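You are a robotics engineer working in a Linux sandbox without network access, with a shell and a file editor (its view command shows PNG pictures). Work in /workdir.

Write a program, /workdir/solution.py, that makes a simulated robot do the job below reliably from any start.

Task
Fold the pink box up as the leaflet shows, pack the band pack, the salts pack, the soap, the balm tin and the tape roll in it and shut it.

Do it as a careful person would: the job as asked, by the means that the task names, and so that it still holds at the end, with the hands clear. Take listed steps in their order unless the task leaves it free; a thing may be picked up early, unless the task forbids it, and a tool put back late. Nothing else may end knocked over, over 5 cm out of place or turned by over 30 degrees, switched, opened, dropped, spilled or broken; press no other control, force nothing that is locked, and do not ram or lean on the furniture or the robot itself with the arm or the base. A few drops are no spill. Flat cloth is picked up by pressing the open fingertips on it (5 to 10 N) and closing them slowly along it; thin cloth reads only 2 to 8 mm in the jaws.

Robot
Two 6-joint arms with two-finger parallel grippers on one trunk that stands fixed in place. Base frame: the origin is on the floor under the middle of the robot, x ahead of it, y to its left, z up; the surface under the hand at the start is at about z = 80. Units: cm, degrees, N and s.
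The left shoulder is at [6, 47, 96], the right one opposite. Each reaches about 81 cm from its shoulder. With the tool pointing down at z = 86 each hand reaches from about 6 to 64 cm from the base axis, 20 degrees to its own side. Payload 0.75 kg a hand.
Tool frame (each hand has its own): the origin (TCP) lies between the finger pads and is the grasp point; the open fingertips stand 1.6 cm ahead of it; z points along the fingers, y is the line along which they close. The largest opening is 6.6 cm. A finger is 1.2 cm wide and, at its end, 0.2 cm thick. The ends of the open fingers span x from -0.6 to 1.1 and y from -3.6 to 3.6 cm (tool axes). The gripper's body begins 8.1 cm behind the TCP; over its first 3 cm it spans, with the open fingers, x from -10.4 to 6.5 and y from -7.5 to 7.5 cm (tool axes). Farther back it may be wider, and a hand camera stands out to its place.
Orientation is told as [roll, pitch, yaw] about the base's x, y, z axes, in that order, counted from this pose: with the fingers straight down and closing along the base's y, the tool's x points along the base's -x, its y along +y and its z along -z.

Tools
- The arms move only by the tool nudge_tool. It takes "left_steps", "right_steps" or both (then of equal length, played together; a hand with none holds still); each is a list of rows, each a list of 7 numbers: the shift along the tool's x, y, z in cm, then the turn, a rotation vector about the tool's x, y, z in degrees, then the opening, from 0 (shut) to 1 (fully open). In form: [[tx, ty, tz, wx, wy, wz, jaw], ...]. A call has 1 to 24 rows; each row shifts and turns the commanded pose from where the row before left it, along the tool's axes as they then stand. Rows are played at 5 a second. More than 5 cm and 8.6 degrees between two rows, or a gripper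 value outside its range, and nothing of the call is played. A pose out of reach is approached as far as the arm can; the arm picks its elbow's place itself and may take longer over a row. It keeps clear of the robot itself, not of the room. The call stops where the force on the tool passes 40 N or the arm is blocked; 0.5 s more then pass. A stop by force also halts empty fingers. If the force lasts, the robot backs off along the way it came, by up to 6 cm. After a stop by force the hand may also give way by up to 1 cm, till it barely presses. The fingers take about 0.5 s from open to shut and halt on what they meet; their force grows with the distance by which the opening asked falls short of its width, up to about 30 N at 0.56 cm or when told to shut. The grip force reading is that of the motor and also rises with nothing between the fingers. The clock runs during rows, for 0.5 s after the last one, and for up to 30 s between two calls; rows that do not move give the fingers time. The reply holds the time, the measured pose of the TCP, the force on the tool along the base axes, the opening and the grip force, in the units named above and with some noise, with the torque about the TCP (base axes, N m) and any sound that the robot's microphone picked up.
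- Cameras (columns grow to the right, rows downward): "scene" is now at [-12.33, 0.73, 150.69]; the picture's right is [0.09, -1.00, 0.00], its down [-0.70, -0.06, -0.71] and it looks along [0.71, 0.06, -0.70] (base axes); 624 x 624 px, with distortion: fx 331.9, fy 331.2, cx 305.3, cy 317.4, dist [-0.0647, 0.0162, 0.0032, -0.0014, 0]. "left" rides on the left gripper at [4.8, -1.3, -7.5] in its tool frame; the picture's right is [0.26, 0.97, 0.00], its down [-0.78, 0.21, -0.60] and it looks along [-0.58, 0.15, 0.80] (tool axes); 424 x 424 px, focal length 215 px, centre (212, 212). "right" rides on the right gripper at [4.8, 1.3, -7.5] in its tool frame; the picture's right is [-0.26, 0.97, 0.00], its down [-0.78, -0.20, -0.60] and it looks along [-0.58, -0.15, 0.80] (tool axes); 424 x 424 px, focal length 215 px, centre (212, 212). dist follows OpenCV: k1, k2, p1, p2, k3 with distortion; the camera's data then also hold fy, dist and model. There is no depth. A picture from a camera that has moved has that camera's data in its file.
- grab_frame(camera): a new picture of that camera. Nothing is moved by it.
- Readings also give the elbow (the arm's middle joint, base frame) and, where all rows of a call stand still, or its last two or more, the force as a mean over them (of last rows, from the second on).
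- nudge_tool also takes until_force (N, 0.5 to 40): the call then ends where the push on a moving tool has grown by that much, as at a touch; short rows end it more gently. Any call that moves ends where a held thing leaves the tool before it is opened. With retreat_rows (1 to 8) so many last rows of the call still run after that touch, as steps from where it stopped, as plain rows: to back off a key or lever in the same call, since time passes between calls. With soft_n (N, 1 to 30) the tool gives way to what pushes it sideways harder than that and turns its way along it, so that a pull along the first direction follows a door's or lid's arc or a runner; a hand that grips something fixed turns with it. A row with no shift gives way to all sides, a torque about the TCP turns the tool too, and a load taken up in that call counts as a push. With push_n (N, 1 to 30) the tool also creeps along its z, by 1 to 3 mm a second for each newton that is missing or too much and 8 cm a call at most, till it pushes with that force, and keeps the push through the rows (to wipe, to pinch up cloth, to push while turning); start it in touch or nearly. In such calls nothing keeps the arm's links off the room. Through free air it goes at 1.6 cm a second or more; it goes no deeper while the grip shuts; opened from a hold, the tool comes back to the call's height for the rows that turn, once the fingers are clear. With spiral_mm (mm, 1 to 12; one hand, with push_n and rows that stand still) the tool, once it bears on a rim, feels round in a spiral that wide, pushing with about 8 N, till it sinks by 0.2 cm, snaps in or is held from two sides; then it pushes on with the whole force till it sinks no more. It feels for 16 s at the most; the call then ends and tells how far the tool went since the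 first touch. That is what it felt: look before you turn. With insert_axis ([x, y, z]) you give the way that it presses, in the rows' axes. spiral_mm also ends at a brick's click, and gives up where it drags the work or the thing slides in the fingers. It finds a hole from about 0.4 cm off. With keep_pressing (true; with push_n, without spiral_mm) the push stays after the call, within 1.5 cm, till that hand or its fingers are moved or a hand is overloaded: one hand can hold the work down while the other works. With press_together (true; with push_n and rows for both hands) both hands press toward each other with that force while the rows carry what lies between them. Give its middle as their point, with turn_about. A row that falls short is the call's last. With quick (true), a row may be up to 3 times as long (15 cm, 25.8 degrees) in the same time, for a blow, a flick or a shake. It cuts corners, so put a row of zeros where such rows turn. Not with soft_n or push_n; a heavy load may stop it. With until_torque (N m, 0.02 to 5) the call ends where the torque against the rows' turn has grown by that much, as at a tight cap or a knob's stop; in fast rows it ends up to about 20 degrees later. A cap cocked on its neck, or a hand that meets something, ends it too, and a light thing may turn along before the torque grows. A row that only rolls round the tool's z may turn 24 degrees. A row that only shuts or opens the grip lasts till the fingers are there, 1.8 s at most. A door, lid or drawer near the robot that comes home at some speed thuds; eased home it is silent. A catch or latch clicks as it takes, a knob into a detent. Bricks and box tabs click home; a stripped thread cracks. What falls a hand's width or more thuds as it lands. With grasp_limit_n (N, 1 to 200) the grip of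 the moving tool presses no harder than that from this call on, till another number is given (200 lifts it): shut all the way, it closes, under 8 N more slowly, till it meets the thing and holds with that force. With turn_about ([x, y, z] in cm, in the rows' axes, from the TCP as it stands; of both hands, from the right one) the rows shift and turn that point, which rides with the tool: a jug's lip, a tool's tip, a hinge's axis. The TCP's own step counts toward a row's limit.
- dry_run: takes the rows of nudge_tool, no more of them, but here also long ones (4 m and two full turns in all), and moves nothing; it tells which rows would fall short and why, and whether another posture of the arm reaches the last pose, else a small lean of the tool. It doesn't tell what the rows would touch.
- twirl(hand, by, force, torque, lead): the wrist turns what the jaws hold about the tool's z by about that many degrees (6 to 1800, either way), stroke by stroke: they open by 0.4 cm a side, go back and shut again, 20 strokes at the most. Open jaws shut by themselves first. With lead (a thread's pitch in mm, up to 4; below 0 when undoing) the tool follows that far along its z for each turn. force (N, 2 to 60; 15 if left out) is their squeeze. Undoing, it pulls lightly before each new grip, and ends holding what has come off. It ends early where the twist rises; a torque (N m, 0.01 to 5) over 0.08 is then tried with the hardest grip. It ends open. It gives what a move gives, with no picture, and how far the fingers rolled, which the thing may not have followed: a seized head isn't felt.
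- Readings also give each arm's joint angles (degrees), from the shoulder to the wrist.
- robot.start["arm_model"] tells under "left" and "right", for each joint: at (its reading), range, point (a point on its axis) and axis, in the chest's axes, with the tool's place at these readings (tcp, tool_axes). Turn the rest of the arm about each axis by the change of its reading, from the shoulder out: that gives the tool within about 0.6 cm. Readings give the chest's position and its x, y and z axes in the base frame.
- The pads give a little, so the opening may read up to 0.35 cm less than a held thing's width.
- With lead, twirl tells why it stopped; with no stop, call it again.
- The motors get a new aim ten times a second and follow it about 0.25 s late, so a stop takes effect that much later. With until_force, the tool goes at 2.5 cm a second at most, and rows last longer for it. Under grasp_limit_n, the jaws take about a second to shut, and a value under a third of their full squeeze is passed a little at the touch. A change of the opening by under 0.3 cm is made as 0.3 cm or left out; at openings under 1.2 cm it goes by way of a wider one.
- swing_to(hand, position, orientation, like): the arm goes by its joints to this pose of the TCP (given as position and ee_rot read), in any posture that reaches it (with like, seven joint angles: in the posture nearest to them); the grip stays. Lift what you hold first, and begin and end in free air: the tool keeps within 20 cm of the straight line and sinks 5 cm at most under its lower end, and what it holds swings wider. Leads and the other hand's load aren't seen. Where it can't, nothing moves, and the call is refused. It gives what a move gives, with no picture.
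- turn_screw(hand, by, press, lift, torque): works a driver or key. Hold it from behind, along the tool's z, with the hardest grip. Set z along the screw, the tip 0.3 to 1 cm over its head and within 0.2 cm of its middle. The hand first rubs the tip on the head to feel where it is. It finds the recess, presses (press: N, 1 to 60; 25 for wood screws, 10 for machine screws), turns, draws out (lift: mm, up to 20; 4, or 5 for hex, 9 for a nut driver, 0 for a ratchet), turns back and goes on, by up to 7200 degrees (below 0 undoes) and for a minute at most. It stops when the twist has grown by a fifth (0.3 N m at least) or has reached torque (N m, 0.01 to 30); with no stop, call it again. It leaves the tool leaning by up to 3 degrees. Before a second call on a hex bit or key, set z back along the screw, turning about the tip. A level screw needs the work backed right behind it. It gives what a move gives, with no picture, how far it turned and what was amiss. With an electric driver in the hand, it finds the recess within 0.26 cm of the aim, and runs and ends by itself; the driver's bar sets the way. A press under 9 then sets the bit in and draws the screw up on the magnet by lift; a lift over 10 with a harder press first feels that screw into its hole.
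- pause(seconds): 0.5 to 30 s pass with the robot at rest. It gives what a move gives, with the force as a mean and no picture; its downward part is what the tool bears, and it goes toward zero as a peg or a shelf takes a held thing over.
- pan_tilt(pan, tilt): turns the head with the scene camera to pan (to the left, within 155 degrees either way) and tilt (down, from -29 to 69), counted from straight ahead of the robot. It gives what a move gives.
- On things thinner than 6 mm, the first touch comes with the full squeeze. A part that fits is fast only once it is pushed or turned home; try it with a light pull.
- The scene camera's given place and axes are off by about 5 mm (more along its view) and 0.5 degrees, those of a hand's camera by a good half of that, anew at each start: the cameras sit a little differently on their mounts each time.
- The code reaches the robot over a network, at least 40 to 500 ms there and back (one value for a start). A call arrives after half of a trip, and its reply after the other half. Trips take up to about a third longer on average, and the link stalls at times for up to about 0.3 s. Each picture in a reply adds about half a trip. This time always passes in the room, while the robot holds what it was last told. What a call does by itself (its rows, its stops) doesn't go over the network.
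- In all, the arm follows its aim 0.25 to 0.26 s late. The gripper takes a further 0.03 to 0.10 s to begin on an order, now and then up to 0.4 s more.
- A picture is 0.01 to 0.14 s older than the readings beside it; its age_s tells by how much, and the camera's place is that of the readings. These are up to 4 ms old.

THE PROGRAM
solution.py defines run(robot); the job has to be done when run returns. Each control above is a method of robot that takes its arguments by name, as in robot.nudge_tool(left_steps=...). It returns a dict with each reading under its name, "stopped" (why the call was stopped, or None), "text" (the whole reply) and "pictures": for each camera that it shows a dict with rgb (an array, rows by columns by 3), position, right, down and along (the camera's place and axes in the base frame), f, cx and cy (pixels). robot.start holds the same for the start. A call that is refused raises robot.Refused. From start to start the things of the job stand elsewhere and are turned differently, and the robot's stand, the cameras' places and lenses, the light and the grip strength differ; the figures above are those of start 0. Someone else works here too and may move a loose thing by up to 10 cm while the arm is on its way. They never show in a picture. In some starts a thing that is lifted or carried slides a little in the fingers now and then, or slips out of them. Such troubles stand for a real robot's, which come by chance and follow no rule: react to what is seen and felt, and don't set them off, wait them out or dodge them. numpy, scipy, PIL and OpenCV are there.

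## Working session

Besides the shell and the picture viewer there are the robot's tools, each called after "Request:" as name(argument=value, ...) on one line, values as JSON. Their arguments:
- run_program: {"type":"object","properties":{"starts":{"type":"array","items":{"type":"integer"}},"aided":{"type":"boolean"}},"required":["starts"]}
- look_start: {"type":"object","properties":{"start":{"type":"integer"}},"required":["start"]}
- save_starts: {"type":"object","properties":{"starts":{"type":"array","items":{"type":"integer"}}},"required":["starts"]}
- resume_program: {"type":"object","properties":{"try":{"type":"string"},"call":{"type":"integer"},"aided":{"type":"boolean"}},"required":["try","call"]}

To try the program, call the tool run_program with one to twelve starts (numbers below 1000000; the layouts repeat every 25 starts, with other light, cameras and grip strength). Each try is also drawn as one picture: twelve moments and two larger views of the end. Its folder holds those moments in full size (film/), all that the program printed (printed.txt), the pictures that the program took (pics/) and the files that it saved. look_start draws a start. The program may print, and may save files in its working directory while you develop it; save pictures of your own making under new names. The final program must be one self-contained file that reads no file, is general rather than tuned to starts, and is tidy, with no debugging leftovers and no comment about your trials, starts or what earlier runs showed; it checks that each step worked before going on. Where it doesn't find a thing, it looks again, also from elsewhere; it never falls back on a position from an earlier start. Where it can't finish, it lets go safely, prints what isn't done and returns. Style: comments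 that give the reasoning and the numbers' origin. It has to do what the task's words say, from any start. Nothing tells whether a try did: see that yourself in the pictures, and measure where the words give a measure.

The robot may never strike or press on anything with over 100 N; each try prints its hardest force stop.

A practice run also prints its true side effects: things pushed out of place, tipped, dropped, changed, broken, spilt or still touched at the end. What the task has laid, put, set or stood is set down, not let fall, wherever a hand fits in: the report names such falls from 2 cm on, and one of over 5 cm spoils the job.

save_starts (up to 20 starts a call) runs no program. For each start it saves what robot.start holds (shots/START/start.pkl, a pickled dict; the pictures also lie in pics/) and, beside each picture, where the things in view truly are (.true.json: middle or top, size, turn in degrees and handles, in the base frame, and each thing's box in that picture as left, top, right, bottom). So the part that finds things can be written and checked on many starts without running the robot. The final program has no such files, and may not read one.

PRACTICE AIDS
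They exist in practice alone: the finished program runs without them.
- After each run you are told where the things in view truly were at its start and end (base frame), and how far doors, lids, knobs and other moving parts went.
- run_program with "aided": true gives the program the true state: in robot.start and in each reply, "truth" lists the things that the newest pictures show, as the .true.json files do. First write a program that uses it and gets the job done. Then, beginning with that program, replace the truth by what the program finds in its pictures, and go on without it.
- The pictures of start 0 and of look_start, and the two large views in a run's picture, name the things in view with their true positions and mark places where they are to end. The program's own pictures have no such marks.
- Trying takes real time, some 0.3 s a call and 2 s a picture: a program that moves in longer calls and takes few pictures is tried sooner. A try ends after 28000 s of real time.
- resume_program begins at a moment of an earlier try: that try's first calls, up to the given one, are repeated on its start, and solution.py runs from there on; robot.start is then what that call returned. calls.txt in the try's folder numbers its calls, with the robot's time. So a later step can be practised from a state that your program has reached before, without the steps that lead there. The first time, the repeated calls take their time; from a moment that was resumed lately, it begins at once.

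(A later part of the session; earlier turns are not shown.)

```bash
cd /workdir; grep -v '^ *$' runs/067_start10/printed.txt | cut -c1-170 | sed -n '1,8p;18,60p'; grep -B1 -A1 "STOP.* N" runs/067_start14/printed.txt | cut -c1-150 | head -8;  grep -B1 -A1 "STOP.* N" runs/067_start3/printed.txt | cut -c1-150 | head -40
```

```text
look 0 q0.97 293 tw [-1.2 -0.4 -1.3] box [49.2 11.5] -7.8 None 
look 4 q0.97 123 tw [-1.3 -1.3 -0.6] box [48.8 11. ] -8.2 ([48.8, 10.9], -8.0) side-=0
   pinch tilt -2.5 slid 0.44 spare 0.05 amiss 0.0 err [-0.3  0.2  0.3] w6.1/6.6 gf 9.6 F [-6  5 34] [48.4, 10.8] 
   stroke 0>56 press 17 pinch 7.0 err [ 0.4  0.4 -0.2] w3.8/5.4 gf 0.1 F [-9  3 20] [48.1, 10.9] 
   STOP 11 stopped in row 1 (left hand): the force on the tool passed its limit at 44 N (the readings are from after the 
look 14 q0.94 117 tw [-1.5 -1.4 -0.9] box [48.2 10.9] -8.9 ([48.2, 10.9], -9.0) side-=0
   STOP 19 stopped in row 1 (left hand): the force on the tool passed its limit at 46 N (the readings are from after the 
   pinch tilt -2.5 slid 1.41 spare -1.04 amiss 0.4 err [0. 0. 0.] w5.0/6.6 gf 2.3 F [-2  1  2] [48.1, 10.8] 
look 51 q0.85 101 tw [-1.6 -1.1 -0.9] box [47.9 10.8] -9.1 ([47.9, 10.8], -9.0) side-=36
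   pinch tilt 1.0 slid 1.58 spare -3.65 amiss 0.0 err [0.6 0.4 0.3] w2.4/6.6 gf 6.5 F [ 0  2 17] [47.8, 10.8] side-=65
   STOP 55 stopped in row 18 (left hand): the force on the tool passed its limit at 44 N (the readings are from after the
   stroke 36>141 press 14 pinch 11.0 err [0. 0. 0.] w4.4/1.1 gf 8.2 F [ 7 -3  5] [49.0, 10.5] side-=58
look 58 q0.84 97 tw [-1.3 -1.  -0.8] box [49.1 10.5] -8.1 ([49.1, 10.5], -8.0) side-=40
   pinch tilt 1.0 slid 1.49 spare -4.05 amiss 0.0 err [0.7 0.7 0.3] w2.0/6.6 gf 7.1 F [ 7 -1 18] [48.7, 10.6] side-=73
   STOP 62 stopped in row 22 (left hand): the force on the tool passed its limit at 40 N (the readings are from after the
   stroke 40>145 press 14 pinch 11.0 err [0. 0. 0.] w4.4/1.1 gf 7.6 F [12 -7  4] [50.5, 10.1] side-=60
look 65 q0.81 92 tw [-1.1 -1.2 -1.3] box [50.6 10.2] -7.9 ([50.6, 10.2], -8.0) side-=41
   pinch tilt 1.0 slid 1.75 spare -4.19 amiss 0.0 err [0.5 0.6 0.2] w1.9/6.6 gf 7.2 F [ 9 -2 20] [50.3, 10.3] side-=73
   STOP 69 stopped in row 24 (left hand): the force on the tool passed its limit at 40 N (the readings are from after the
   stroke 41>146 press 14 pinch 11.0 err [0. 0. 0.] w4.3/1.1 gf 8.3 F [ 7 -3  5] [51.9, 9.8] side-=60
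look 72 q0.83 92 tw [-1.1 -1.2 -1.3] box [52.   9.8] -7.0 ([52.0, 9.8], -7.0) side-=42
   pinch tilt 1.0 slid 1.53 spare -4.25 amiss 0.0 err [0.9 0.7 0.3] w1.9/6.6 gf 6.3 F [ 5 -1 16] [51.5, 10.1] side-=80
   STOP 76 stopped in row 23 (left hand): the force on the tool passed its limit at 40 N (the readings are from after the
   stroke 42>147 press 14 pinch 11.0 err [0. 0. 0.] w4.2/1.1 gf 7.0 F [ 9 -5  2] [53.5, 9.6] side-=65
look 79 q0.86 96 tw [-1.2 -1.1 -1.2] box [53.6  9.7] -6.0 ([53.6, 9.7], -6.0) side-=44
   pinch tilt 1.0 slid 1.85 spare -4.55 amiss 0.0 err [0.4 0.5 0.3] w1.6/6.6 gf 5.7 F [ 8 -1 15] [53.2, 9.8] side-=77
   STOP 83 stopped in row 22 (left hand): the force on the tool passed its limit at 40 N (the readings are from after the
   stroke 44>150 press 14 pinch 11.0 err [0. 0. 0.] w4.4/1.0 gf 7.4 F [ 18 -10   3] [55.0, 9.3] side-=54
look 86 q0.85 97 tw [-1.2 -1.3 -1.2] box [55.1  9.3] -5.0 ([55.1, 9.3], -5.0) side-=44
   pinch tilt 1.0 slid 1.95 spare -4.65 amiss 0.0 err [0.5 0.6 0.3] w1.4/6.6 gf 5.1 F [ 3  1 13] [54.6, 9.4] side-=79
troke(self.across(crease, *grasp, beyond), length, angle + lead, end + lead,
           ~~~~~~~~~~~^^^^^^^^^^^^^^^^^^^^^^^^^^^^^^^^^^^^^^^^^^^^^^^^^^^^^^^^^^^^^^^^^^^^^^^
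                       inset or length + 0.2, hold if angle > 22 else 0,
                       ^^^^^^^^^^^^^^^^^^^^^^^^^^^^^^^^^^^^^^^^^^^^^^^^^
                       min(1.0, dip + angle / 4))
                       ^^^^^^^^^^^^^^^^^^^^^^^^^^
  File "solution.py", line 1069, in stroke
    done = arm.move(*ramp(arm.goal, path[0], 2), *slow, speed=6.5, grasp_limit_n=pinch)
  File "solution.py", line 1554, in mv
    r = _m(*p, **k)
  File "solution.py", line 276, in move
    rows, states = self.plan(poses, speed)
                   ~~~~~~~~~^^^^^^^^^^^^^^
  File "solution.py", line 200, in plan
    raise Trouble("a pose is out of the %s arm's reach" % self.name)
<run_path>.Trouble: a pose is out of the left arm's reach
   pinch tilt 1.0 slid 0.37 spare -0.58 amiss 0.0 err [ 0.  -0.1 -0. ] w5.5/6.6 gf 11.6 F [ 4 -4 22] [46.6, 24.0] 
   STOP 53 stopped in row 19 (left hand): the force on the tool passed its limit at 40 N (the readings are from after the
   stroke 32>144 press 14 pinch 11.0 err [0. 0. 0.] w4.4/0.9 gf 8.0 F [ 8 -6  5] [48.9, 22.8] side-=60
--
   pinch tilt 1.0 slid 0.42 spare -1.00 amiss 0.0 err [-0.2  0.2 -0. ] w5.1/6.6 gf 11.3 F [ 5 -1 20] [49.0, 22.8] 
   STOP 60 stopped in row 20 (left hand): the force on the tool passed its limit at 40 N (the readings are from after the
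   stroke 32>144 press 14 pinch 11.0 err [0. 0. 0.] w3.9/0.9 gf 6.3 F [11 -7  6] [50.7, 21.7] side-=70
--
   stroke 0>56 press 17 pinch 7.0 err [ 0.5 -0.1 -0.6] w3.0/4.7 gf 0.1 F [-12   3  12] [44.4, 36.3] side-=2
   STOP 10 stopped in row 2 (left hand): the force on the tool passed its limit at 44 N (the readings are from after the 
look 13 q0.96 107 tw [ 0.2 -1.2  1.8] box [45.  36.2] -7.0 ([45.0, 36.2], -7.0) side-=2
--
   stroke 2>51 press 17 pinch 7.0 err [ 0.1 -0.  -0. ] w5.2/5.1 gf 4.8 F [-17   4  24] [45.2, 36.1] side-=48
   STOP 20 stopped in row 2 (left hand): the force on the tool passed its limit at 47 N (the readings are from after the 
look 23 q0.87 99 tw [ 0.1 -1.2  1.4] box [45.2 36.1] -7.9 ([45.2, 36.1], -8.0) side-=19
--
   stroke 19>82 press 14 pinch 7.0 err [0.1 0.  0.2] w4.6/4.1 gf 5.6 F [-20   6  29] [45.2, 36.0] side-=77
   STOP 30 stopped in row 2 (left hand): the force on the tool passed its limit at 47 N (the readings are from after the 
look 33 q0.87 94 tw [ 0.2 -1.1  1.7] box [45.8 35.7] -8.1 ([45.8, 35.7], -8.0) side-=35
   pinch tilt 1.0 slid 2.66 spare -5.31 amiss 0.0 err [-0.1  0.2 -0.2] w0.8/6.6 gf 6.3 F [ 4  0 12] [44.8, 35.8] side-=79
   STOP 37 stopped in row 10 (left hand): the force on the tool passed its limit at 47 N (the readings are from after the
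   stroke 35>140 press 14 pinch 11.0 err [0. 0. 0.] w4.6/1.1 gf 0.1 F [-1  0  4] [45.5, 35.6] side-=47
--
   pinch tilt 1.0 slid 1.37 spare -3.23 amiss 0.0 err [-0.8 -0.3 -0.2] w2.9/6.6 gf 7.3 F [-15   4  21] [40.9, 37.6] side+=73
   STOP 117 stopped in row 22 (left hand): the force on the tool passed its limit at 40 N (the readings are from after the
   stroke 35>140 press 14 pinch 11.0 err [0. 0. 0.] w1.2/1.1 gf 5.6 F [-3  1 -1] [40.3, 37.7] side+=128
--
   stroke 0>63 press 17 pinch 7.0 err [-0.1 -0.1  0.1] w4.8/4.6 gf 6.1 F [-20  -2  30] [44.4, 26.2] wing-=59
   STOP 530 stopped in row 2 (left hand): the force on the tool passed its limit at 50 N (the readings are from after the 
look 533 q0.75 30 tw [-0.8 -1.   2. ] box [44.5 26.2] 2.0 ([44.5, 26.2], 2.0) wing-=26
   pinch tilt 1.0 slid 0.20 spare -0.63 amiss 0.0 err [ 0.2  0.1 -0.1] w5.4/6.6 gf 13.1 F [ 0  4 23] [44.5, 26.2] 
   STOP 537 stopped in row 16 (left hand): the force on the tool passed its limit at 46 N (the readings are from after the
   stroke 26>152 press 14 pinch 11.0 err [0. 0. 0.] w4.8/0.9 gf 9.0 F [5 0 6] [44.6, 26.2] wing-=71
--
   pinch tilt 1.0 slid 1.61 spare -3.94 amiss 0.0 err [ 0.4  0.1 -0.1] w2.1/6.6 gf 7.3 F [ 4  0 18] [44.2, 26.2] wing-=77
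   STOP 544 stopped in row 8 (left hand): the force on the tool passed its limit at 57 N (the readings are from after the 
   stroke 35>154 press 14 pinch 11.0 err [0. 0. 0.] w5.1/1.0 gf 0.1 F [-2  0 13] [44.5, 26.2] wing-=44
--
   pinch tilt 1.0 slid 1.13 spare -3.06 amiss 0.0 err [ 0.6  0.  -0.1] w3.0/6.6 gf 10.7 F [ 2  0 20] [43.6, 26.2] wing-=83
   STOP 551 stopped in row 4 (left hand): the force on the tool passed its limit at 51 N (the readings are from after the 
   stroke 44>156 press 14 pinch 11.0 err [0. 0. 0.] w5.8/1.1 gf 0.0 F [-1  1  8] [44.4, 26.2] wing-=47
```

```bash
cd /workdir && wc -l src/*.py && cat mk.sh last.sh lastn.sh && cat src/00_head.py src/10_arm.py
```

```text
    59 src/00_head.py
   258 src/10_arm.py
   108 src/20_model.py
   313 src/30_vision.py
   114 src/35_goods.py
   138 src/40_moves.py
   320 src/50_job.py
   117 src/55_pack.py
    85 src/57_lid.py
    22 src/dbg.py
    76 src/dev_job.py
    20 src/e1.py
    19 src/e2.py
    23 src/e3.py
    58 src/exp_base.py
    46 src/kin.py
    33 src/lib0.py
    24 src/x1.py
    36 src/x10.py
    10 src/x11.py
    28 src/x12.py
    28 src/x13.py
    28 src/x13_lid_ok.py
    33 src/x14.py
    37 src/x15.py
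     4 src/x16.py
    45 src/x2.py
    34 src/x3.py
    12 src/x4.py
     6 src/x5.py
    25 src/x6.py
    19 src/x7.py
    36 src/x8.py
    11 src/x9.py
  2225 total
cd /workdir; cat src/[0-5]*.py src/dbg.py src/dev_job.py src/$1.py > solution.py; echo "FROM = ${2:-None}; TO = '${3:-shut}'" >> solution.py; python3 -m py_compile solution.py
cd /workdir; d=$(ls -d runs/* | tail -1); echo $d; grep -v '^          *$' $d/printed.txt | cut -c1-260 | tail -${1:-60}; cp $d/sheet.png v/a.png 2>/dev/null
cd /workdir; for d in $(ls -d runs/* | tail -$1); do echo "#### $d"; grep -v '^          *$' $d/printed.txt | grep -E "${3:-.}" | cut -c1-220 | tail -${2:-60}; done
import math
import re

import cv2
import numpy as np
from scipy.spatial.transform import Rotation

TABLE = 80.0            # height of the bench top, cm
OPEN = 6.6              # largest opening of the jaws, cm
TIP = np.array([0.3, 0.0, 1.6])         # midway between the fingertips, in tool axes
DOWN = np.diag([-1.0, 1.0, -1.0])       # tool axes at orientation [0, 0, 0]
X, Y, Z = np.eye(3)


class Trouble(Exception):
    """A step did not work and cannot be put right."""


# ---------------------------------------------------------------- geometry

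def rot(v):
    """Rotation matrix of a rotation vector in radians."""
    a = math.sqrt(v[0] * v[0] + v[1] * v[1] + v[2] * v[2])
    if a < 1e-12:
        return np.eye(3)
    x, y, z = v[0] / a, v[1] / a, v[2] / a
    c, s = math.cos(a), math.sin(a)
    k = 1 - c
    return np.array([[c + x * x * k, x * y * k - z * s, x * z * k + y * s],
                     [x * y * k + z * s, c + y * y * k, y * z * k - x * s],
                     [x * z * k - y * s, y * z * k + x * s, c + z * z * k]])


def turn(axis, degrees):
    return rot(unit(axis) * math.radians(degrees))


def rotvec(R):
    return Rotation.from_matrix(R).as_rotvec()


def unit(v):
    v = np.asarray(v, float)
    return v / np.linalg.norm(v)


def orthonormal(R):
    u, _, vt = np.linalg.svd(R)
    return u @ vt


def wrap(degrees, period=360.0):
    return (degrees + period / 2) % period - period / 2


def vec(*values):
    return np.array(values, float)


# ---------------------------------------------------------------- the arms

HAND = 21.7                     # cm from the wrist to the fingertips
MOVING = [0, 1, 3, 4, 5, 6]     # the third of the seven listed joints is rigid
STIFFNESS = 100 * vec(140, 280, 240, 30, 50, 20)     # N cm a radian, from pressing on the bench


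class Chain:
    """Kinematics of one arm, from robot.start["arm_model"]."""

    def __init__(self, model, chest):
        self.at = np.radians(np.array(model["at"])[MOVING])
        self.range = np.radians(np.array(model["range"])[MOVING])
        self.point = np.array(model["point"])[MOVING] + chest
        self.axis = np.array([unit(model["axis"][j]) for j in MOVING])
        self.tcp = np.array(model["tcp"]) + chest
        self.R = orthonormal(np.array(model["tool_axes"]).T)
        self.shoulder = self.point[1]

    def forward(self, q):
        """TCP, tool axes, joint axes and joint places at the joint angles q."""
        R, t = np.eye(3), np.zeros(3)
        axes, points = [], []
        for a, p, d in zip(self.axis, self.point, q - self.at):
            axes.append(R @ a)
            points.append(R @ p + t)
            step = rot(a * d)
            R, t = R @ step, R @ (p - step @ p) + t
        return R @ self.tcp + t, R @ self.R, np.array(axes), np.array(points)

    def inverse(self, p, R, q):
        """Joint angles near q for a pose, and by how much they miss it (cm)."""
        q = q.copy()
        for _ in range(40):
            p1, R1, axes, points = self.forward(q)
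            # A turn counts with the 20 cm from the wrist to the TCP.
            miss = np.r_[p - p1, 20 * rotvec(R @ R1.T)]
            if np.abs(miss).max() < 2e-3:
                break
            J = np.vstack([np.cross(axes, p1 - points).T, 20 * axes.T])
            d = np.linalg.solve(J.T @ J + 0.3 * np.eye(6), J.T @ miss)
            q = np.clip(q + d * min(1, 0.4 / (np.abs(d).max() + 1e-12)), *self.range.T)
        return q, float(np.linalg.norm(miss))


class Pose:
    """The place of the point midway between the fingertips, the tool's axes, the opening (cm).

    press (N) is the push down on the bench; squeeze (cm) is how far the opening that is
    asked for falls short of the true one.
    """

    def __init__(self, tip, R, gap, press=0.0, squeeze=0.0):
        self.tip, self.R, self.gap = np.array(tip, float), R, gap
        self.press, self.squeeze = press, squeeze

    def but(self, shift=0.0, **changes):
        other = Pose(**dict(vars(self), **changes))
        other.tip += shift
        return other

    def toward(self, other, f):
        blend = {k: (1 - f) * v + f * getattr(other, k) for k, v in vars(self).items()}
        return Pose(**dict(blend, R=rot(f * rotvec(other.R @ self.R.T)) @ self.R))


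class Arm:
    """One arm, driven in true coordinates.

    Two things stand between a command and the fingertips. Each joint trails its
    command by a dead band, which is learnt from the readings and added ahead of time.
    And the readings are off by a turn and a shift, which the hand camera measures.
    """

    def __init__(self, robot, name):
        self.robot, self.name = robot, name
        start = robot.start
        self.chain = Chain(start["arm_model"][name], np.array(start["chest position"]))
        self.clicks = 0
        self.take(start)
        self.command = self.chain.forward(self.q)[:2]
        self.q_command = self.q.copy()
        self.learnt = np.zeros((2, 6))
        self.twist, self.offset = np.eye(3), np.zeros(3)    # true pose from read pose
        self.mount = np.zeros(3)        # the camera's true place less its given one, tool axes
        self.goal = self.pose()

    def take(self, reply):
        self.reply = reply
        self.clicks += " ".join(re.findall(r"heard: (.*)", reply["text"])).count("click")
        self.read_p = np.array(reply[self.name + "_position"], float)
        self.read_R = Rotation.from_euler(
            "xyz", reply[self.name + "_ee_rot"], degrees=True).as_matrix() @ DOWN
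        self.width = reply[self.name + "_grip_width"]
        rough = np.radians(np.array(reply[self.name + "_joint angles"])[MOVING])
        self.q = self.chain.inverse(self.read_p, self.read_R, rough)[0]

    def pose(self):
        R = self.twist @ self.read_R
        return Pose(self.read_p + self.offset + R @ TIP, R, self.width)

    def solve(self, pose, q):
        return self.chain.inverse(pose.tip - pose.R @ TIP - self.offset, self.twist.T @ pose.R, q)

    def load(self, pose, q):
        """Lead of the command over each joint that makes the pose's push."""
        tcp, R, axes, points = self.chain.forward(q)
        return -pose.press * np.cross(axes, tcp + R @ TIP - points)[:, 2] / STIFFNESS

    def band(self, q):
        """Lead of the command over each joint as it moves down (row 0) or up (row 1).

        Measured in slow steps. The shoulder's friction grows with the arm's reach.
        """
        wrist = self.chain.forward(q)[3][4]
        reach = np.linalg.norm((wrist - self.chain.shoulder)[:2])
        lift = max(0.7, 1.4 + 0.06 * (reach - 38))
        return self.learnt + np.radians([[-0.2, -lift, -0.5, -0.35, -0.45, -0.3],
                                         [0.2, 0.6, 0.55, 0.35, 0.45, 0.3]])

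    def plan(self, poses, speed):
        """Rows that lead through the poses; a row takes 0.2 s and speed is in cm/s."""
        path, last = [], self.goal
        for pose in poses:
            # A turn moves the wrist, 20 cm behind the tips, about 0.35 cm a degree.
            angle = math.degrees(np.linalg.norm(rotvec(pose.R @ last.R.T)))
            way = np.linalg.norm(pose.tip - last.tip)
            n = max(1, math.ceil(max(way, 0.2 * angle) / (0.2 * speed) - 0.01),
                    math.ceil(angle / 6.5), math.ceil(way / 3))
            path += [last.toward(pose, (i + 1) / n) for i in range(n)]
            last = pose
        rows, states = [], []
        # An arm that presses is bent out of the pose, and must not try to get back to it.
        q = self.solve(self.goal, self.q)[0] if self.goal.press else self.q
        p0, R0 = self.command
        lead = self.q_command - q - self.load(self.goal, q)
        rising, turned = self.goal.press > 0 > lead[1], q[1]
        for pose in path:
            q1, miss = self.solve(pose, q)
            if miss > 0.1 or q1[2] < math.radians(12):
                raise Trouble("a pose is out of the %s arm's reach" % self.name)
            band = self.band(q1)
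            moves = np.abs(q1 - q) > math.radians(0.05)
            lead = np.where(moves, np.where(q1 > q, band[1], band[0]), np.clip(lead, *band))
            if not -math.radians(0.25) < q1[1] - turned < math.radians(0.05):
                rising, turned = q1[1] < turned, q1[1]
            if pose.press > 0:
                # A shoulder at rest would swallow the push, and a rising one, given its
                # whole lead, would lift the fingertip off: both err toward pressing harder.
                lead[1] = band[0, 1] * max(0.25, 1 - pose.press / 13) if rising else band[1, 1]
            q_command = q1 + lead + self.load(pose, q1)
            q = np.where(moves, q1, q)
            p1, R1 = self.chain.forward(q_command)[:2]
            spin = rotvec(R0.T @ R1)
            n = max(math.ceil(np.linalg.norm(p1 - p0) / 4.9),
                    math.ceil(math.degrees(np.linalg.norm(spin)) / 8.5), 1)
            for i in range(n):
                Ri = R0 @ rot(spin * i / n)
                rows.append([float(v) for v in (*(Ri.T @ (p1 - p0) / n), *np.degrees(spin / n),
                                                min(1.0, max(0.0, (pose.gap - pose.squeeze) / OPEN)))])
                states.append((q_command, pose))
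            p0, R0 = p1, R1
        return rows, states

    def posture(self, pose):
        """Joint angles for a pose, with the elbow up and the wrist bent down."""
        q = np.radians([30.0, 25, 95, 0, 55, 30])
        wrist = pose.tip - HAND * pose.R[:, 2]
        pointing = rotvec(Rotation.align_vectors(pose.R[:, 2], -Z)[0].as_matrix())
        for f in (0.0, 0.35, 0.7, 1.0):
            R = rot(f * pointing) @ DOWN
            q = self.solve(Pose(wrist + HAND * R[:, 2], R, 0), q)[0]
        _, R, axes, _ = self.chain.forward(q)
        q[5] = math.radians(wrap(math.degrees(q[5] + rotvec(self.twist.T @ pose.R @ R.T) @ axes[5])))
        return self.solve(pose, q)

    def ease(self, poses):
        """Degrees left to the nearest awkward posture along a path; below 0 it is no good.

        Awkward are a joint's stop, an elbow near straight and a wrist near straight,
        where the forearm and the hand would have to spin against each other.
        """
        q, miss = self.posture(poses[0])
        least = math.inf
        for pose in poses:
            q, miss = self.solve(pose, q)
            if miss > 0.1:
                return -90 - miss
            a, (low, high) = np.degrees(q), np.degrees(self.chain.range.T)
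            least = min(least, (a - low).min() - 6, (high - a).min() - 6, a[2] - 22, abs(a[4]) - 14)
        return least

    def travel(self, pose, over, speed=22.0, carrying=False):
        """Go to a pose through free air, with the fingertips at the height over or higher."""
        start = self.goal.but(press=0.0, squeeze=0.0)
        up, down = (p.but(Z * max(0.0, over - p.tip[2])) for p in (start, pose))
        q0, (q1, miss) = self.solve(up, self.q)[0], self.posture(down)
        if miss > 0.1:
            raise Trouble("a pose is out of the %s arm's reach" % self.name)
        # The joints are blended, so that the hand rolls the way its stops allow.
        n = 1 + int(np.abs(q1 - q0).max() / math.radians(20))
        path = [up] if up.tip[2] > start.tip[2] + 0.2 else []
        for f in np.arange(1, n + 1) / n:
            R = self.twist @ self.chain.forward(q0 + f * (q1 - q0))[1]
            path.append(up.toward(down, f).but(R=R))
        if down.tip[2] > pose.tip[2] + 0.2:
            path.append(pose)
        if not self.move(*path, speed=speed, carrying=carrying):
            raise Trouble("the %s arm was stopped on its way" % self.name)

    def move(self, *poses, speed=12.0, rest=0, carrying=False, **options):
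        """Go through the poses; rest adds so many rows that stand still.

        Returns whether it got through. The robot also stops when a grip goes slack,
        which matters only while it is carrying something.
        """
        rows, states = self.plan(poses, speed)
        rows += [[0.0] * 6 + rows[-1][6:]] * rest
        states += states[-1:] * rest
        for i in range(0, len(rows), 24):
            self.take(self.robot.nudge_tool(**{self.name + "_steps": rows[i:i + 24]}, **options))
            self.q_command, self.goal = states[min(i + 24, len(rows)) - 1]
            self.command = self.chain.forward(self.q_command)[:2]
            stopped = self.reply["stopped"]
            if stopped or "out of reach" in self.reply["text"]:
                # The robot has dropped its command and holds where it is.
                self.q_command = self.q.copy()
                self.command = self.chain.forward(self.q)[:2]
                self.goal = self.pose().but(gap=self.goal.gap)
                slack = re.search(r"row (\d+).*left the tool", stopped or "")
                if carrying or not slack:
                    return False
                left_over = [pose for _, pose in states[i + int(slack.group(1)) - 1:]]
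                return self.move(*left_over, speed=speed, **options)
        return True

    def settle(self, within=0.08, tries=4):
        """Close in on the goal in free air, and learn the dead bands on the way."""
        for _ in range(tries):
            now = self.pose()
            angle = np.linalg.norm(rotvec(self.goal.R @ now.R.T))
            if np.linalg.norm(now.tip - self.goal.tip) + 3 * angle < within + 0.02:
                return
            before = self.q
            wanted = self.solve(self.goal, before)[0] - before
            self.move(self.goal)
            band, lead = self.band(self.q), self.q_command - self.q
            for j in np.flatnonzero(np.abs(wanted) > math.radians(0.05)):
                side = int(wanted[j] > 0)
                self.learnt[side, j] += 0.7 * np.clip(lead[j] - band[side, j], -0.01, 0.01)

    def wait(self, seconds):
        self.take(self.robot.pause(seconds=seconds))

    def grip(self, gap, **options):
        return self.move(self.goal.but(gap=gap), **options)
```

```bash
cd /workdir && cat src/20_model.py src/30_vision.py
```

```text
# ---------------------------------------------------------------- the blank

# The blank in its own frame, in cm, measured on pictures of it: the origin is under the
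# middle of the floor, y points to the lid and x along the front wall. Panels that come
# in pairs end in "-" or "+" after the sign of their x.
CARD = 0.3
HALF_X, FRONT_Y, BACK_Y = 11.15, -8.17, 8.15        # the creases round the floor
WALL = 4.9
EAR_Y, TOP_Y, INNER_Y, INNER_END = 7.83, -13.07, -13.73, -18.5
LID_Y, LID_X, FLAP_Y, FLAP_END, WING_END = 13.06, 10.78, 28.35, 32.4, 14.9


class Panel:
    """A stiff panel. Its outline starts with the two ends of its crease."""

    def __init__(self, parent, outline, joined=(), marks=()):
        self.parent, self.outline = parent, np.array(outline, float)
        a, b = self.outline[:2]
        along = unit(b - a)
        out = vec(-along[1], along[0])
        if out @ (self.outline.mean(0) - a) < 0:
            out = -out
        self.pivot = vec(*(a + b) / 2, CARD / 2)
        self.out = vec(*out, 0)
        self.axis = np.cross(self.out, Z)       # a positive angle lifts the panel
        self.length = ((self.outline - a) @ out).max()
        self.hull = cv2.convexHull(self.outline.astype(np.float32))[:, 0].astype(float)
        # Cut edges and creases, each as two ends and the direction away from the card.
        self.cuts, self.creases = [], []
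        for i, a in enumerate(self.outline):
            b = self.outline[(i + 1) % len(self.outline)]
            n = unit(vec(b[1] - a[1], a[0] - b[0]))
            if n @ (a - self.outline.mean(0)) < 0:
                n = -n
            if i == 0 and parent:
                self.creases.append((a, b, n))
            elif i not in joined:
                self.cuts.append((a, b, n))
        self.cuts += [tuple(np.array(v, float) for v in mark) for mark in marks]


def make_panels():
    def across(x0, y0, x1, y1):
        return [(-x0, y0), (x0, y0), (x1, y1), (-x1, y1)]

    slots = [mark for s in (-1, 1) for mark in (
        ((4.25 * s, -7.37), (7.85 * s, -7.37), (0, -1)),
        ((4.25 * s, -7.82), (7.85 * s, -7.82), (0, 1)))]
    panels = {
        "floor": Panel(None, across(HALF_X, FRONT_Y, HALF_X, BACK_Y), range(4), slots),
        "front": Panel("floor", across(11.28, FRONT_Y, 11.28, TOP_Y), [2]),
        "top": Panel("front", across(10.8, TOP_Y, 10.78, INNER_Y), [2]),
        "inner": Panel("top", across(10.78, INNER_Y, 10.55, INNER_END), [2], [
            ((x0, y), (x1, y), (0, -1)) for x0, x1, y in (
                (-10.5, -7.9, INNER_END), (-7.5, -4.6, -18.8), (-4.2, 4.2, INNER_END),
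                (4.6, 7.5, -18.8), (7.9, 10.5, INNER_END))]),
        "back": Panel("floor", across(11.25, BACK_Y, 11.25, LID_Y), [2]),
        "lid": Panel("back", across(LID_X, LID_Y, LID_X, FLAP_Y), range(4)),
        "flap": Panel("lid", across(10.35, FLAP_Y, 9.2, FLAP_END))}
    for s, tag in ((-1, "-"), (1, "+")):
        def mirrored(*points):
            return [(s * x, y) for x, y in points]
        panels["side" + tag] = Panel("floor", mirrored(
            (HALF_X, -EAR_Y), (HALF_X, EAR_Y), (16.07, EAR_Y), (16.07, -EAR_Y)), [1, 3])
        panels["front ear" + tag] = Panel("side" + tag, mirrored(
            (11.42, -EAR_Y), (15.95, -EAR_Y), (15.9, -11.9), (14.9, -13.85), (11.42, -13.85)))
        panels["back ear" + tag] = Panel("side" + tag, mirrored(
            (11.5, EAR_Y), (15.95, EAR_Y), (15.9, 11.5), (14.95, 13.4), (11.5, 13.4)))
        panels["wing" + tag] = Panel("lid", mirrored(
            (LID_X, 13.55), (LID_X, 27.6), (WING_END, 26.1), (WING_END, 18.3), (13.9, 16.0),
            (12.6, 14.45)))
    return panels


PANELS = make_panels()
HINGES = [name for name in PANELS if name != "floor"]


class Box:
    """Where the blank lies and how far each crease is folded (degrees)."""

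    def __init__(self, x, y, yaw):
        self.p, self.R = vec(x, y, TABLE), turn(Z, yaw)
        self.angle = dict.fromkeys(HINGES, 0.0)

    def copy(self, **angles):
        other = Box(0, 0, 0)
        other.p, other.R, other.angle = self.p.copy(), self.R.copy(), dict(self.angle, **angles)
        return other

    @property
    def yaw(self):
        return math.degrees(math.atan2(self.R[1, 0], self.R[0, 0]))

    def at(self, x, y, z=0.0):
        return self.p + self.R @ vec(x, y, z)

    def frames(self):
        """For each panel the turn and shift that take its flat points to the base frame."""
        frames = {"floor": (self.R, self.p)}
        for name in HINGES:
            panel = PANELS[name]
            R, t = frames[panel.parent]
            fold = turn(panel.axis, self.angle[name])
            frames[name] = (R @ fold, R @ (panel.pivot - fold @ panel.pivot) + t)
        return frames


# ---------------------------------------------------------------- pictures

def sample(image, uv):
    """Bilinear lookup at pixel coordinates of any shape."""
    flat = np.ascontiguousarray(uv, np.float32).reshape(-1, uv.shape[-2], 2)
    out = cv2.remap(image, flat, None, cv2.INTER_LINEAR, borderMode=cv2.BORDER_REPLICATE)
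    return out.reshape(uv.shape[:-1] + image.shape[2:])


def disc(radius):
    return cv2.getStructuringElement(cv2.MORPH_ELLIPSE, (2 * radius + 1,) * 2)


class View:
    """A picture with the best guess of where its camera truly was."""

    def __init__(self, picture, arm=None):
        self.arm, self.rgb = arm, np.asarray(picture["rgb"])
        self.f = vec(picture["f"], picture.get("fy", picture["f"]))
        self.centre = vec(picture["cx"], picture["cy"]) - 0.5
        self.dist = np.array(picture.get("dist", np.zeros(5)), float)
        self.p = np.array(picture["position"], float)
        self.R = orthonormal(np.array([picture[k] for k in ("right", "down", "along")]).T)
        self.pivot = self.p
        if arm:
            self.read = arm.read_p, arm.read_R
            lever = self.p - arm.read_p + arm.read_R @ arm.mount
            self.pivot = arm.read_p + arm.offset
            self.p, self.R = self.pivot + arm.twist @ lever, arm.twist @ self.R
        self.given = self.p, self.R
        # Logarithms make the contrasts independent of exposure and colour cast.
        log = np.log(cv2.GaussianBlur(self.rgb.astype(np.float32), (0, 0), 0.8) + 12)
        self.log = log
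        self.light = log.mean(2)
        self.pink = log[..., 0] + log[..., 2] - 2 * log[..., 1]
        # The robot is nearly black: broad dark patches may hide anything.
        bright = np.percentile(self.rgb.max(2), 90)
        dark = (cv2.blur(self.rgb.max(2), (3, 3)) < 0.42 * bright) & (self.pink < 0.22)
        self.dark = cv2.morphologyEx(dark.astype(np.uint8), cv2.MORPH_OPEN, disc(3))
        self.hidden = cv2.dilate(self.dark, disc(4))
        if arm:
            pose = arm.pose()
            for s in (-1, 1):
                tip = pose.tip + pose.R @ vec(0, s * pose.gap / 2, -0.2)
                cv2.circle(self.hidden, tuple(int(v) for v in self.project(tip)), 16, 1, -1)

    def depth(self, points):
        return (points - self.p) @ self.R[:, 2]

    def project(self, points):
        c = (points - self.p) @ self.R
        xy = np.clip(c[..., :2] / np.maximum(c[..., 2:], 1e-3), -2, 2)
        if self.dist.any():
            k1, k2, p1, p2, k3 = self.dist
            x, y = xy[..., 0], xy[..., 1]
            r2 = x * x + y * y
            k = 1 + r2 * (k1 + r2 * (k2 + r2 * k3))
            xy = np.stack([x * k + 2 * p1 * x * y + p2 * (r2 + 2 * x * x),
                           y * k + 2 * p2 * x * y + p1 * (r2 + 2 * y * y)], -1)
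        return xy * self.f + self.centre

    def rays(self, uv):
        K = np.array([[self.f[0], 0, self.centre[0]], [0, self.f[1], self.centre[1]], [0, 0, 1]])
        xy = cv2.undistortPoints(np.array(uv, float).reshape(-1, 1, 2), K, self.dist)[:, 0]
        return np.c_[xy, np.ones(len(xy))] @ self.R.T

    def inside(self, uv, margin=3):
        return ((uv > margin) & (uv < vec(*self.light.shape[::-1]) - 1 - margin)).all(-1)

    def shift(self, spin, move):
        """Correct the camera's pose by a turn about its pivot and a shift."""
        R = rot(spin)
        self.p, self.R = self.pivot + move + R @ (self.p - self.pivot), R @ self.R
        self.pivot = self.pivot + move

    def correction(self):
        """Turn and shift of the camera since the picture was taken."""
        p, R = self.given
        spin = self.R @ R.T
        return rotvec(spin), self.p - p - (np.eye(3) - spin.T) @ (self.p - self.pivot)

    def from_above(self, image, xs, ys, z):
        """The image laid on a level grid, and which cells it shows."""
        grid = np.stack([*np.meshgrid(xs, ys), np.full((len(ys), len(xs)), z)], -1)
        uv = self.project(grid)
        return sample(image, uv), self.inside(uv) & (self.depth(grid) > 2)


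def find_mount(view):
    """The hand camera's offset on its mount, from where it sees the open fingertips.

    The outlines are those of the fingers in the left camera; the right one is its mirror.
    """
    arm = view.arm
    outlines = ([(104, 151.3), (139.2, 148.2), (137.3, 169.5), (118.3, 203.5)],
                [(277.5, 242.6), (271.5, 200.6), (279.6, 183.6), (312.6, 202.6)])
    light = view.light if arm.name == "left" else view.light[:, ::-1].copy()
    shifts = np.stack(np.meshgrid(*[np.arange(-16, 16.1, 0.5)] * 2), -1)
    across, targets = [], []
    for side, outline in zip((-1, 1), np.array(outlines)):
        score = 0.0
        for a, b in zip(outline[:-1], outline[1:]):
            n = unit(vec(b[1] - a[1], a[0] - b[0]))
            uv = shifts[:, :, None] + np.linspace(a, b, 14)[2:-2]
            score = score + (sample(light, uv + n) - sample(light, uv - n)).mean(-1)
        uv = outline[1:3].mean(0) + shifts.reshape(-1, 2)[score.argmax()]
        if arm.name == "right":
            uv[0], side = light.shape[1] - 1 - uv[0], -side
        ray = unit(view.rays(uv)[0])
        pose = arm.pose()
        across.append(np.eye(3) - np.outer(ray, ray))
        targets.append(across[-1] @ (pose.tip + side * pose.gap / 2 * pose.R[:, 1] - view.p))
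    move = np.linalg.lstsq(np.vstack(across), np.concatenate(targets), rcond=None)[0]
    return arm.mount + arm.pose().R.T @ move


def find_blank(view):
    """The flat blank in a scene picture: its outline is slid and turned over the pink."""
    cell = 0.5
    xs, ys = np.arange(-10, 110, cell), np.arange(-50, 100, cell)
    pink, seen = view.from_above(view.pink, xs, ys, TABLE)
    seen &= view.from_above(view.dark, xs, ys, TABLE)[0] == 0
    # The card reads about 0.35 and the bench about -0.15.
    vote = (np.clip((pink - 0.1) / 0.15, -1, 1) * seen).astype(np.float32)
    best = (-np.inf,)
    for yaw in range(-180, 180, 3):
        shape = np.zeros((145, 145), np.uint8)
        for panel in PANELS.values():
            corners = panel.outline @ turn(Z, yaw)[:2, :2].T / cell + 72
            cv2.fillPoly(shape, [np.round(corners * 16).astype(np.int32)], 1, shift=4)
        template = 2.0 * shape - cv2.dilate(shape, disc(5))
        _, score, _, (i, j) = cv2.minMaxLoc(
            cv2.matchTemplate(vote, template.astype(np.float32), cv2.TM_CCORR))
        best = max(best, (score / np.abs(template).sum(), xs[i + 72], ys[j + 72], yaw))
    return Box(*best[1:]), best[0]


# ---------------------------------------------------------------- fitting the model

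def edge_samples():
    """Points along the cut edges and creases: panel, place, direction, normal, is crease."""
    rows = []
    for name, panel in PANELS.items():
        for crease, edges in enumerate((panel.cuts, panel.creases)):
            for a, b, n in edges:
                length = np.linalg.norm(b - a)
                count = max(1, round(length / (1.4 if length > 8 else 0.8)))
                rows += [(list(PANELS).index(name), *(a + (b - a) * (i + 0.5) / count),
                          *unit(b - a), *n, crease) for i in range(count) if length > 1]
    return np.array(rows)


SAMPLES = edge_samples()
OWNER, IS_CREASE = SAMPLES[:, 0].astype(int), SAMPLES[:, 7] > 0


def lineage(name):
    return [] if name == "floor" else [name] + lineage(PANELS[name].parent)


MOVED_BY = np.array([[hinge in lineage(name) for hinge in HINGES] for name in PANELS])


def covered(points, owner, eye, frames):
    """Which points another panel hides from the eye."""
    out = np.zeros(len(points), bool)
    for k, (name, panel) in enumerate(PANELS.items()):
        R, t = frames[name]
        e, local = (eye - t) @ R, (points - t) @ R
        face = CARD if e[2] > CARD / 2 else 0.0
        behind = (face - local[:, 2]) * np.sign(e[2] - face) > 0.12
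        f = (e[2] - face) / np.where(behind, e[2] - local[:, 2], 1.0)
        hit = e[:2] + f[:, None] * (local[:, :2] - e[:2])
        sides = np.roll(panel.hull, -1, 0) - panel.hull
        d = hit[:, None] - panel.hull
        within = (sides[:, 0] * d[..., 1] - sides[:, 1] * d[..., 0]) / np.hypot(*sides.T)
        out |= behind & (within.min(1) > -0.05) & (owner != k)
    return out


class Edges:
    """The model's edges as one view should see them."""

    def __init__(self, view, box, only=None):
        frames = box.frames()
        Rs = np.array([frames[name][0] for name in PANELS])[OWNER]
        ts = np.array([frames[name][1] for name in PANELS])[OWNER]
        flat = np.c_[SAMPLES[:, 1:3], np.full(len(SAMPLES), CARD / 2)]
        middle = np.einsum("nij,nj->ni", Rs, flat) + ts
        facing = np.einsum("ni,ni->n", view.p - middle, Rs[:, :, 2])
        # What shows is the outline of the face that is turned to the camera.
        points = middle + np.sign(facing)[:, None] * CARD / 2 * Rs[:, :, 2]
        uv = view.project(points)
        along = view.project(points + 0.05 * np.einsum("nij,nj->ni", Rs[:, :, :2], SAMPLES[:, 3:5]))
        out = view.project(points + 0.05 * np.einsum("nij,nj->ni", Rs[:, :, :2], SAMPLES[:, 5:7]))
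        along, out = (along - uv) / 0.05, (out - uv) / 0.05
        stretch = np.linalg.norm(along, axis=1)
        along /= stretch[:, None] + 1e-9
        normal = np.c_[along[:, 1], -along[:, 0]]
        scale = (normal * out).sum(1)           # pixels a cm, across the edge
        normal *= np.sign(scale)[:, None]
        angles = np.array([box.angle.get(name, 0.0) for name in PANELS])[OWNER]
        keep = view.inside(uv) & (view.depth(points) > 3) & (stretch > 1.2)
        keep &= ~IS_CREASE | ((facing > 0) & (np.abs(angles) < 100) & (np.abs(scale) > 2))
        if only is not None:
            keep &= only[OWNER]
        keep[keep] = ~covered(points[keep], OWNER[keep], view.p, frames)
        self.view, self.frames, self.index = view, frames, np.flatnonzero(keep)
        self.owner, self.crease, self.scale = OWNER[keep], IS_CREASE[keep], np.abs(scale[keep])
        self.points, self.uv = points[keep], uv[keep]
        self.along, self.normal, self.angle = along[keep], normal[keep], angles[keep]

    def response(self, offsets):
        """How much the picture looks like each edge (0 to 1), at offsets across it."""
        view = self.view
        uv = self.uv[:, None] + offsets[None, :, None] * self.normal[:, None]
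        n, t = self.normal[:, None], self.along[:, None]

        def strip(image, across):
            return sum(sample(image, uv + across * n + k * t) for k in (-2.0, 0.0, 2.0)) / 3

        # A cut edge has card on its inner side and something else, or other light, beyond.
        pink_in, pink_out = strip(view.pink, -1.3), strip(view.pink, 1.3)
        step = strip(view.light, -1.1) - strip(view.light, 1.1)
        cut = (np.maximum(pink_in - pink_out, 0) / 0.25 + np.abs(step) / 0.12)
        cut *= np.clip((strip(view.pink, -2.5) - 0.05) / 0.15, 0, 1)
        # A crease is a faint dark band about half a centimetre wide.
        half = np.clip(0.42 * self.scale, 2, 9)[:, None, None]
        band = (strip(view.light, -half) + strip(view.light, half)) / 2 - strip(view.light, 0)
        fold = np.maximum(band, 0) / 0.03 * (np.minimum(pink_in, pink_out) > 0.15)
        value = np.where(self.crease[:, None], fold, cut)
        known = view.inside(uv) & (sample(view.hidden, uv) == 0)
        return value / (1 + value) * known, known

    def by_motion(self):
        """Pixels across each edge for a cm of motion of its point, along the base axes."""
        return np.stack([((self.view.project(self.points + 0.01 * e) - self.uv)
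                          * self.normal).sum(1) / 0.01 for e in np.eye(3)], 1)


def fit(views, box, loose=None, slide=0.5, spin=1.5, lift=0.0, reach=(12, 7, 4, 2.5, 2.5)):
    """Move the model, and correct the cameras, till its edges lie on those of the pictures.

    loose gives the creases that may have changed, each with its spread in degrees; slide
    (cm), spin and lift (degrees) are the spreads of the box's pose. Returns the new box,
    with box.found, the share of each panel's edges in view that was found, and
    box.spread, what is left of the creases' spreads.
    """
    loose = loose or {}
    before, box = box, box.copy()
    free = [h for h in HINGES if h in loose]
    spreads = [[math.radians(lift) + 1e-5] * 2 + [math.radians(spin) + 1e-5]
               + [slide + 1e-4] * 2 + [0.2 * lift + 1e-4], np.radians([loose[h] for h in free])]
    spreads = np.concatenate(spreads + [view.spread for view in views])
    first = 6 + len(free)
    for width in reach:
        offsets = np.linspace(-width, width, int(min(61, 6 * width + 1)) | 1)
        rows, misses, weights, owners = [], [], [], []
        for k, view in enumerate(views):
            edges = Edges(view, box)
            if not len(edges.uv):
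                continue
            value, known = edges.response(offsets)
            peak = np.zeros_like(known)
            peak[:, 1:-1] = ((value[:, 1:-1] >= value[:, :-2]) & (value[:, 1:-1] > value[:, 2:])
                             & known[:, :-2] & known[:, 2:])
            liked = value * peak * np.exp(-0.5 * (offsets / width) ** 2)
            best, i = liked.argmax(1), np.arange(len(value))
            a, b, c = (value[i, np.clip(best + d, 0, len(offsets) - 1)] for d in (-1, 0, 1))
            fine = np.clip(0.5 * (a - c) / np.minimum(a - 2 * b + c, -1e-6), -0.5, 0.5)
            weight = np.clip((b * peak[i, best] - 0.25) / 0.3, 0, 1)
            weight *= np.where(edges.crease, np.where(np.abs(edges.angle) < 20, 0.5, 0.15), 1.0)
            g = edges.by_motion()
            J = np.zeros((len(g), len(spreads)))
            J[:, :3], J[:, 3:6] = np.cross(edges.points - box.p, g), g
            for j, hinge in enumerate(free):
                R, t = edges.frames[hinge]
                panel = PANELS[hinge]
                J[:, 6 + j] = (np.cross(edges.points - R @ panel.pivot - t, g) @ (R @ panel.axis)
                               * MOVED_BY[edges.owner, HINGES.index(hinge)])
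            J[:, first + 6 * k:first + 6 * k + 6] = -np.c_[np.cross(edges.points - view.pivot, g), g]
            shown = known[:, len(offsets) // 2] | (weight > 0)
            rows.append(J[shown])
            misses.append((offsets[best] + fine * (offsets[1] - offsets[0]))[shown])
            weights.append(weight[shown])
            owners.append(np.where(edges.crease, -1, edges.owner)[shown])
        if not rows:
            raise Trouble("the box is out of sight")
        J, miss, weight, owner = (np.concatenate(v) for v in (rows, misses, weights, owners))
        gone = np.concatenate([rotvec(box.R @ before.R.T), box.p - before.p,
                               np.radians([box.angle[h] - before.angle[h] for h in free])]
                              + [np.concatenate(view.correction()) for view in views])
        d = np.zeros(len(spreads))
        for tight in (1.0, 0.7, 0.5, 0.35, 0.3, 0.3):
            # Neighbouring samples err alike, so each counts as if it were 2 px off.
            w = weight / (1 + ((miss - J @ d) / (tight * width)) ** 2) ** 2 / max(2, width / 3) ** 2
            H = (J.T * w) @ J + np.diag(spreads ** -2.0)
            d = np.linalg.solve(H, (J.T * w) @ miss - gone / spreads ** 2)
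        box.R, box.p = rot(d[:3]) @ box.R, box.p + d[3:6]
        for j, hinge in enumerate(free):
            box.angle[hinge] += math.degrees(d[6 + j])
        for k, view in enumerate(views):
            view.shift(*d[first + 6 * k:first + 6 * k + 6].reshape(2, 3))
    good = (weight > 0) & (np.abs(miss - J @ d) < 1.5)
    box.found = {name: (int(good[owner == k].sum()), int((owner == k).sum()))
                 for k, name in enumerate(PANELS)}
    box.quality = float(good.mean()) if len(good) else 0.0
    box.count = int(good.sum())
    left = np.degrees(np.sqrt(np.diag(np.linalg.inv(H))))
    box.spread = dict(zip(free, left[6:first]))
    return box
```

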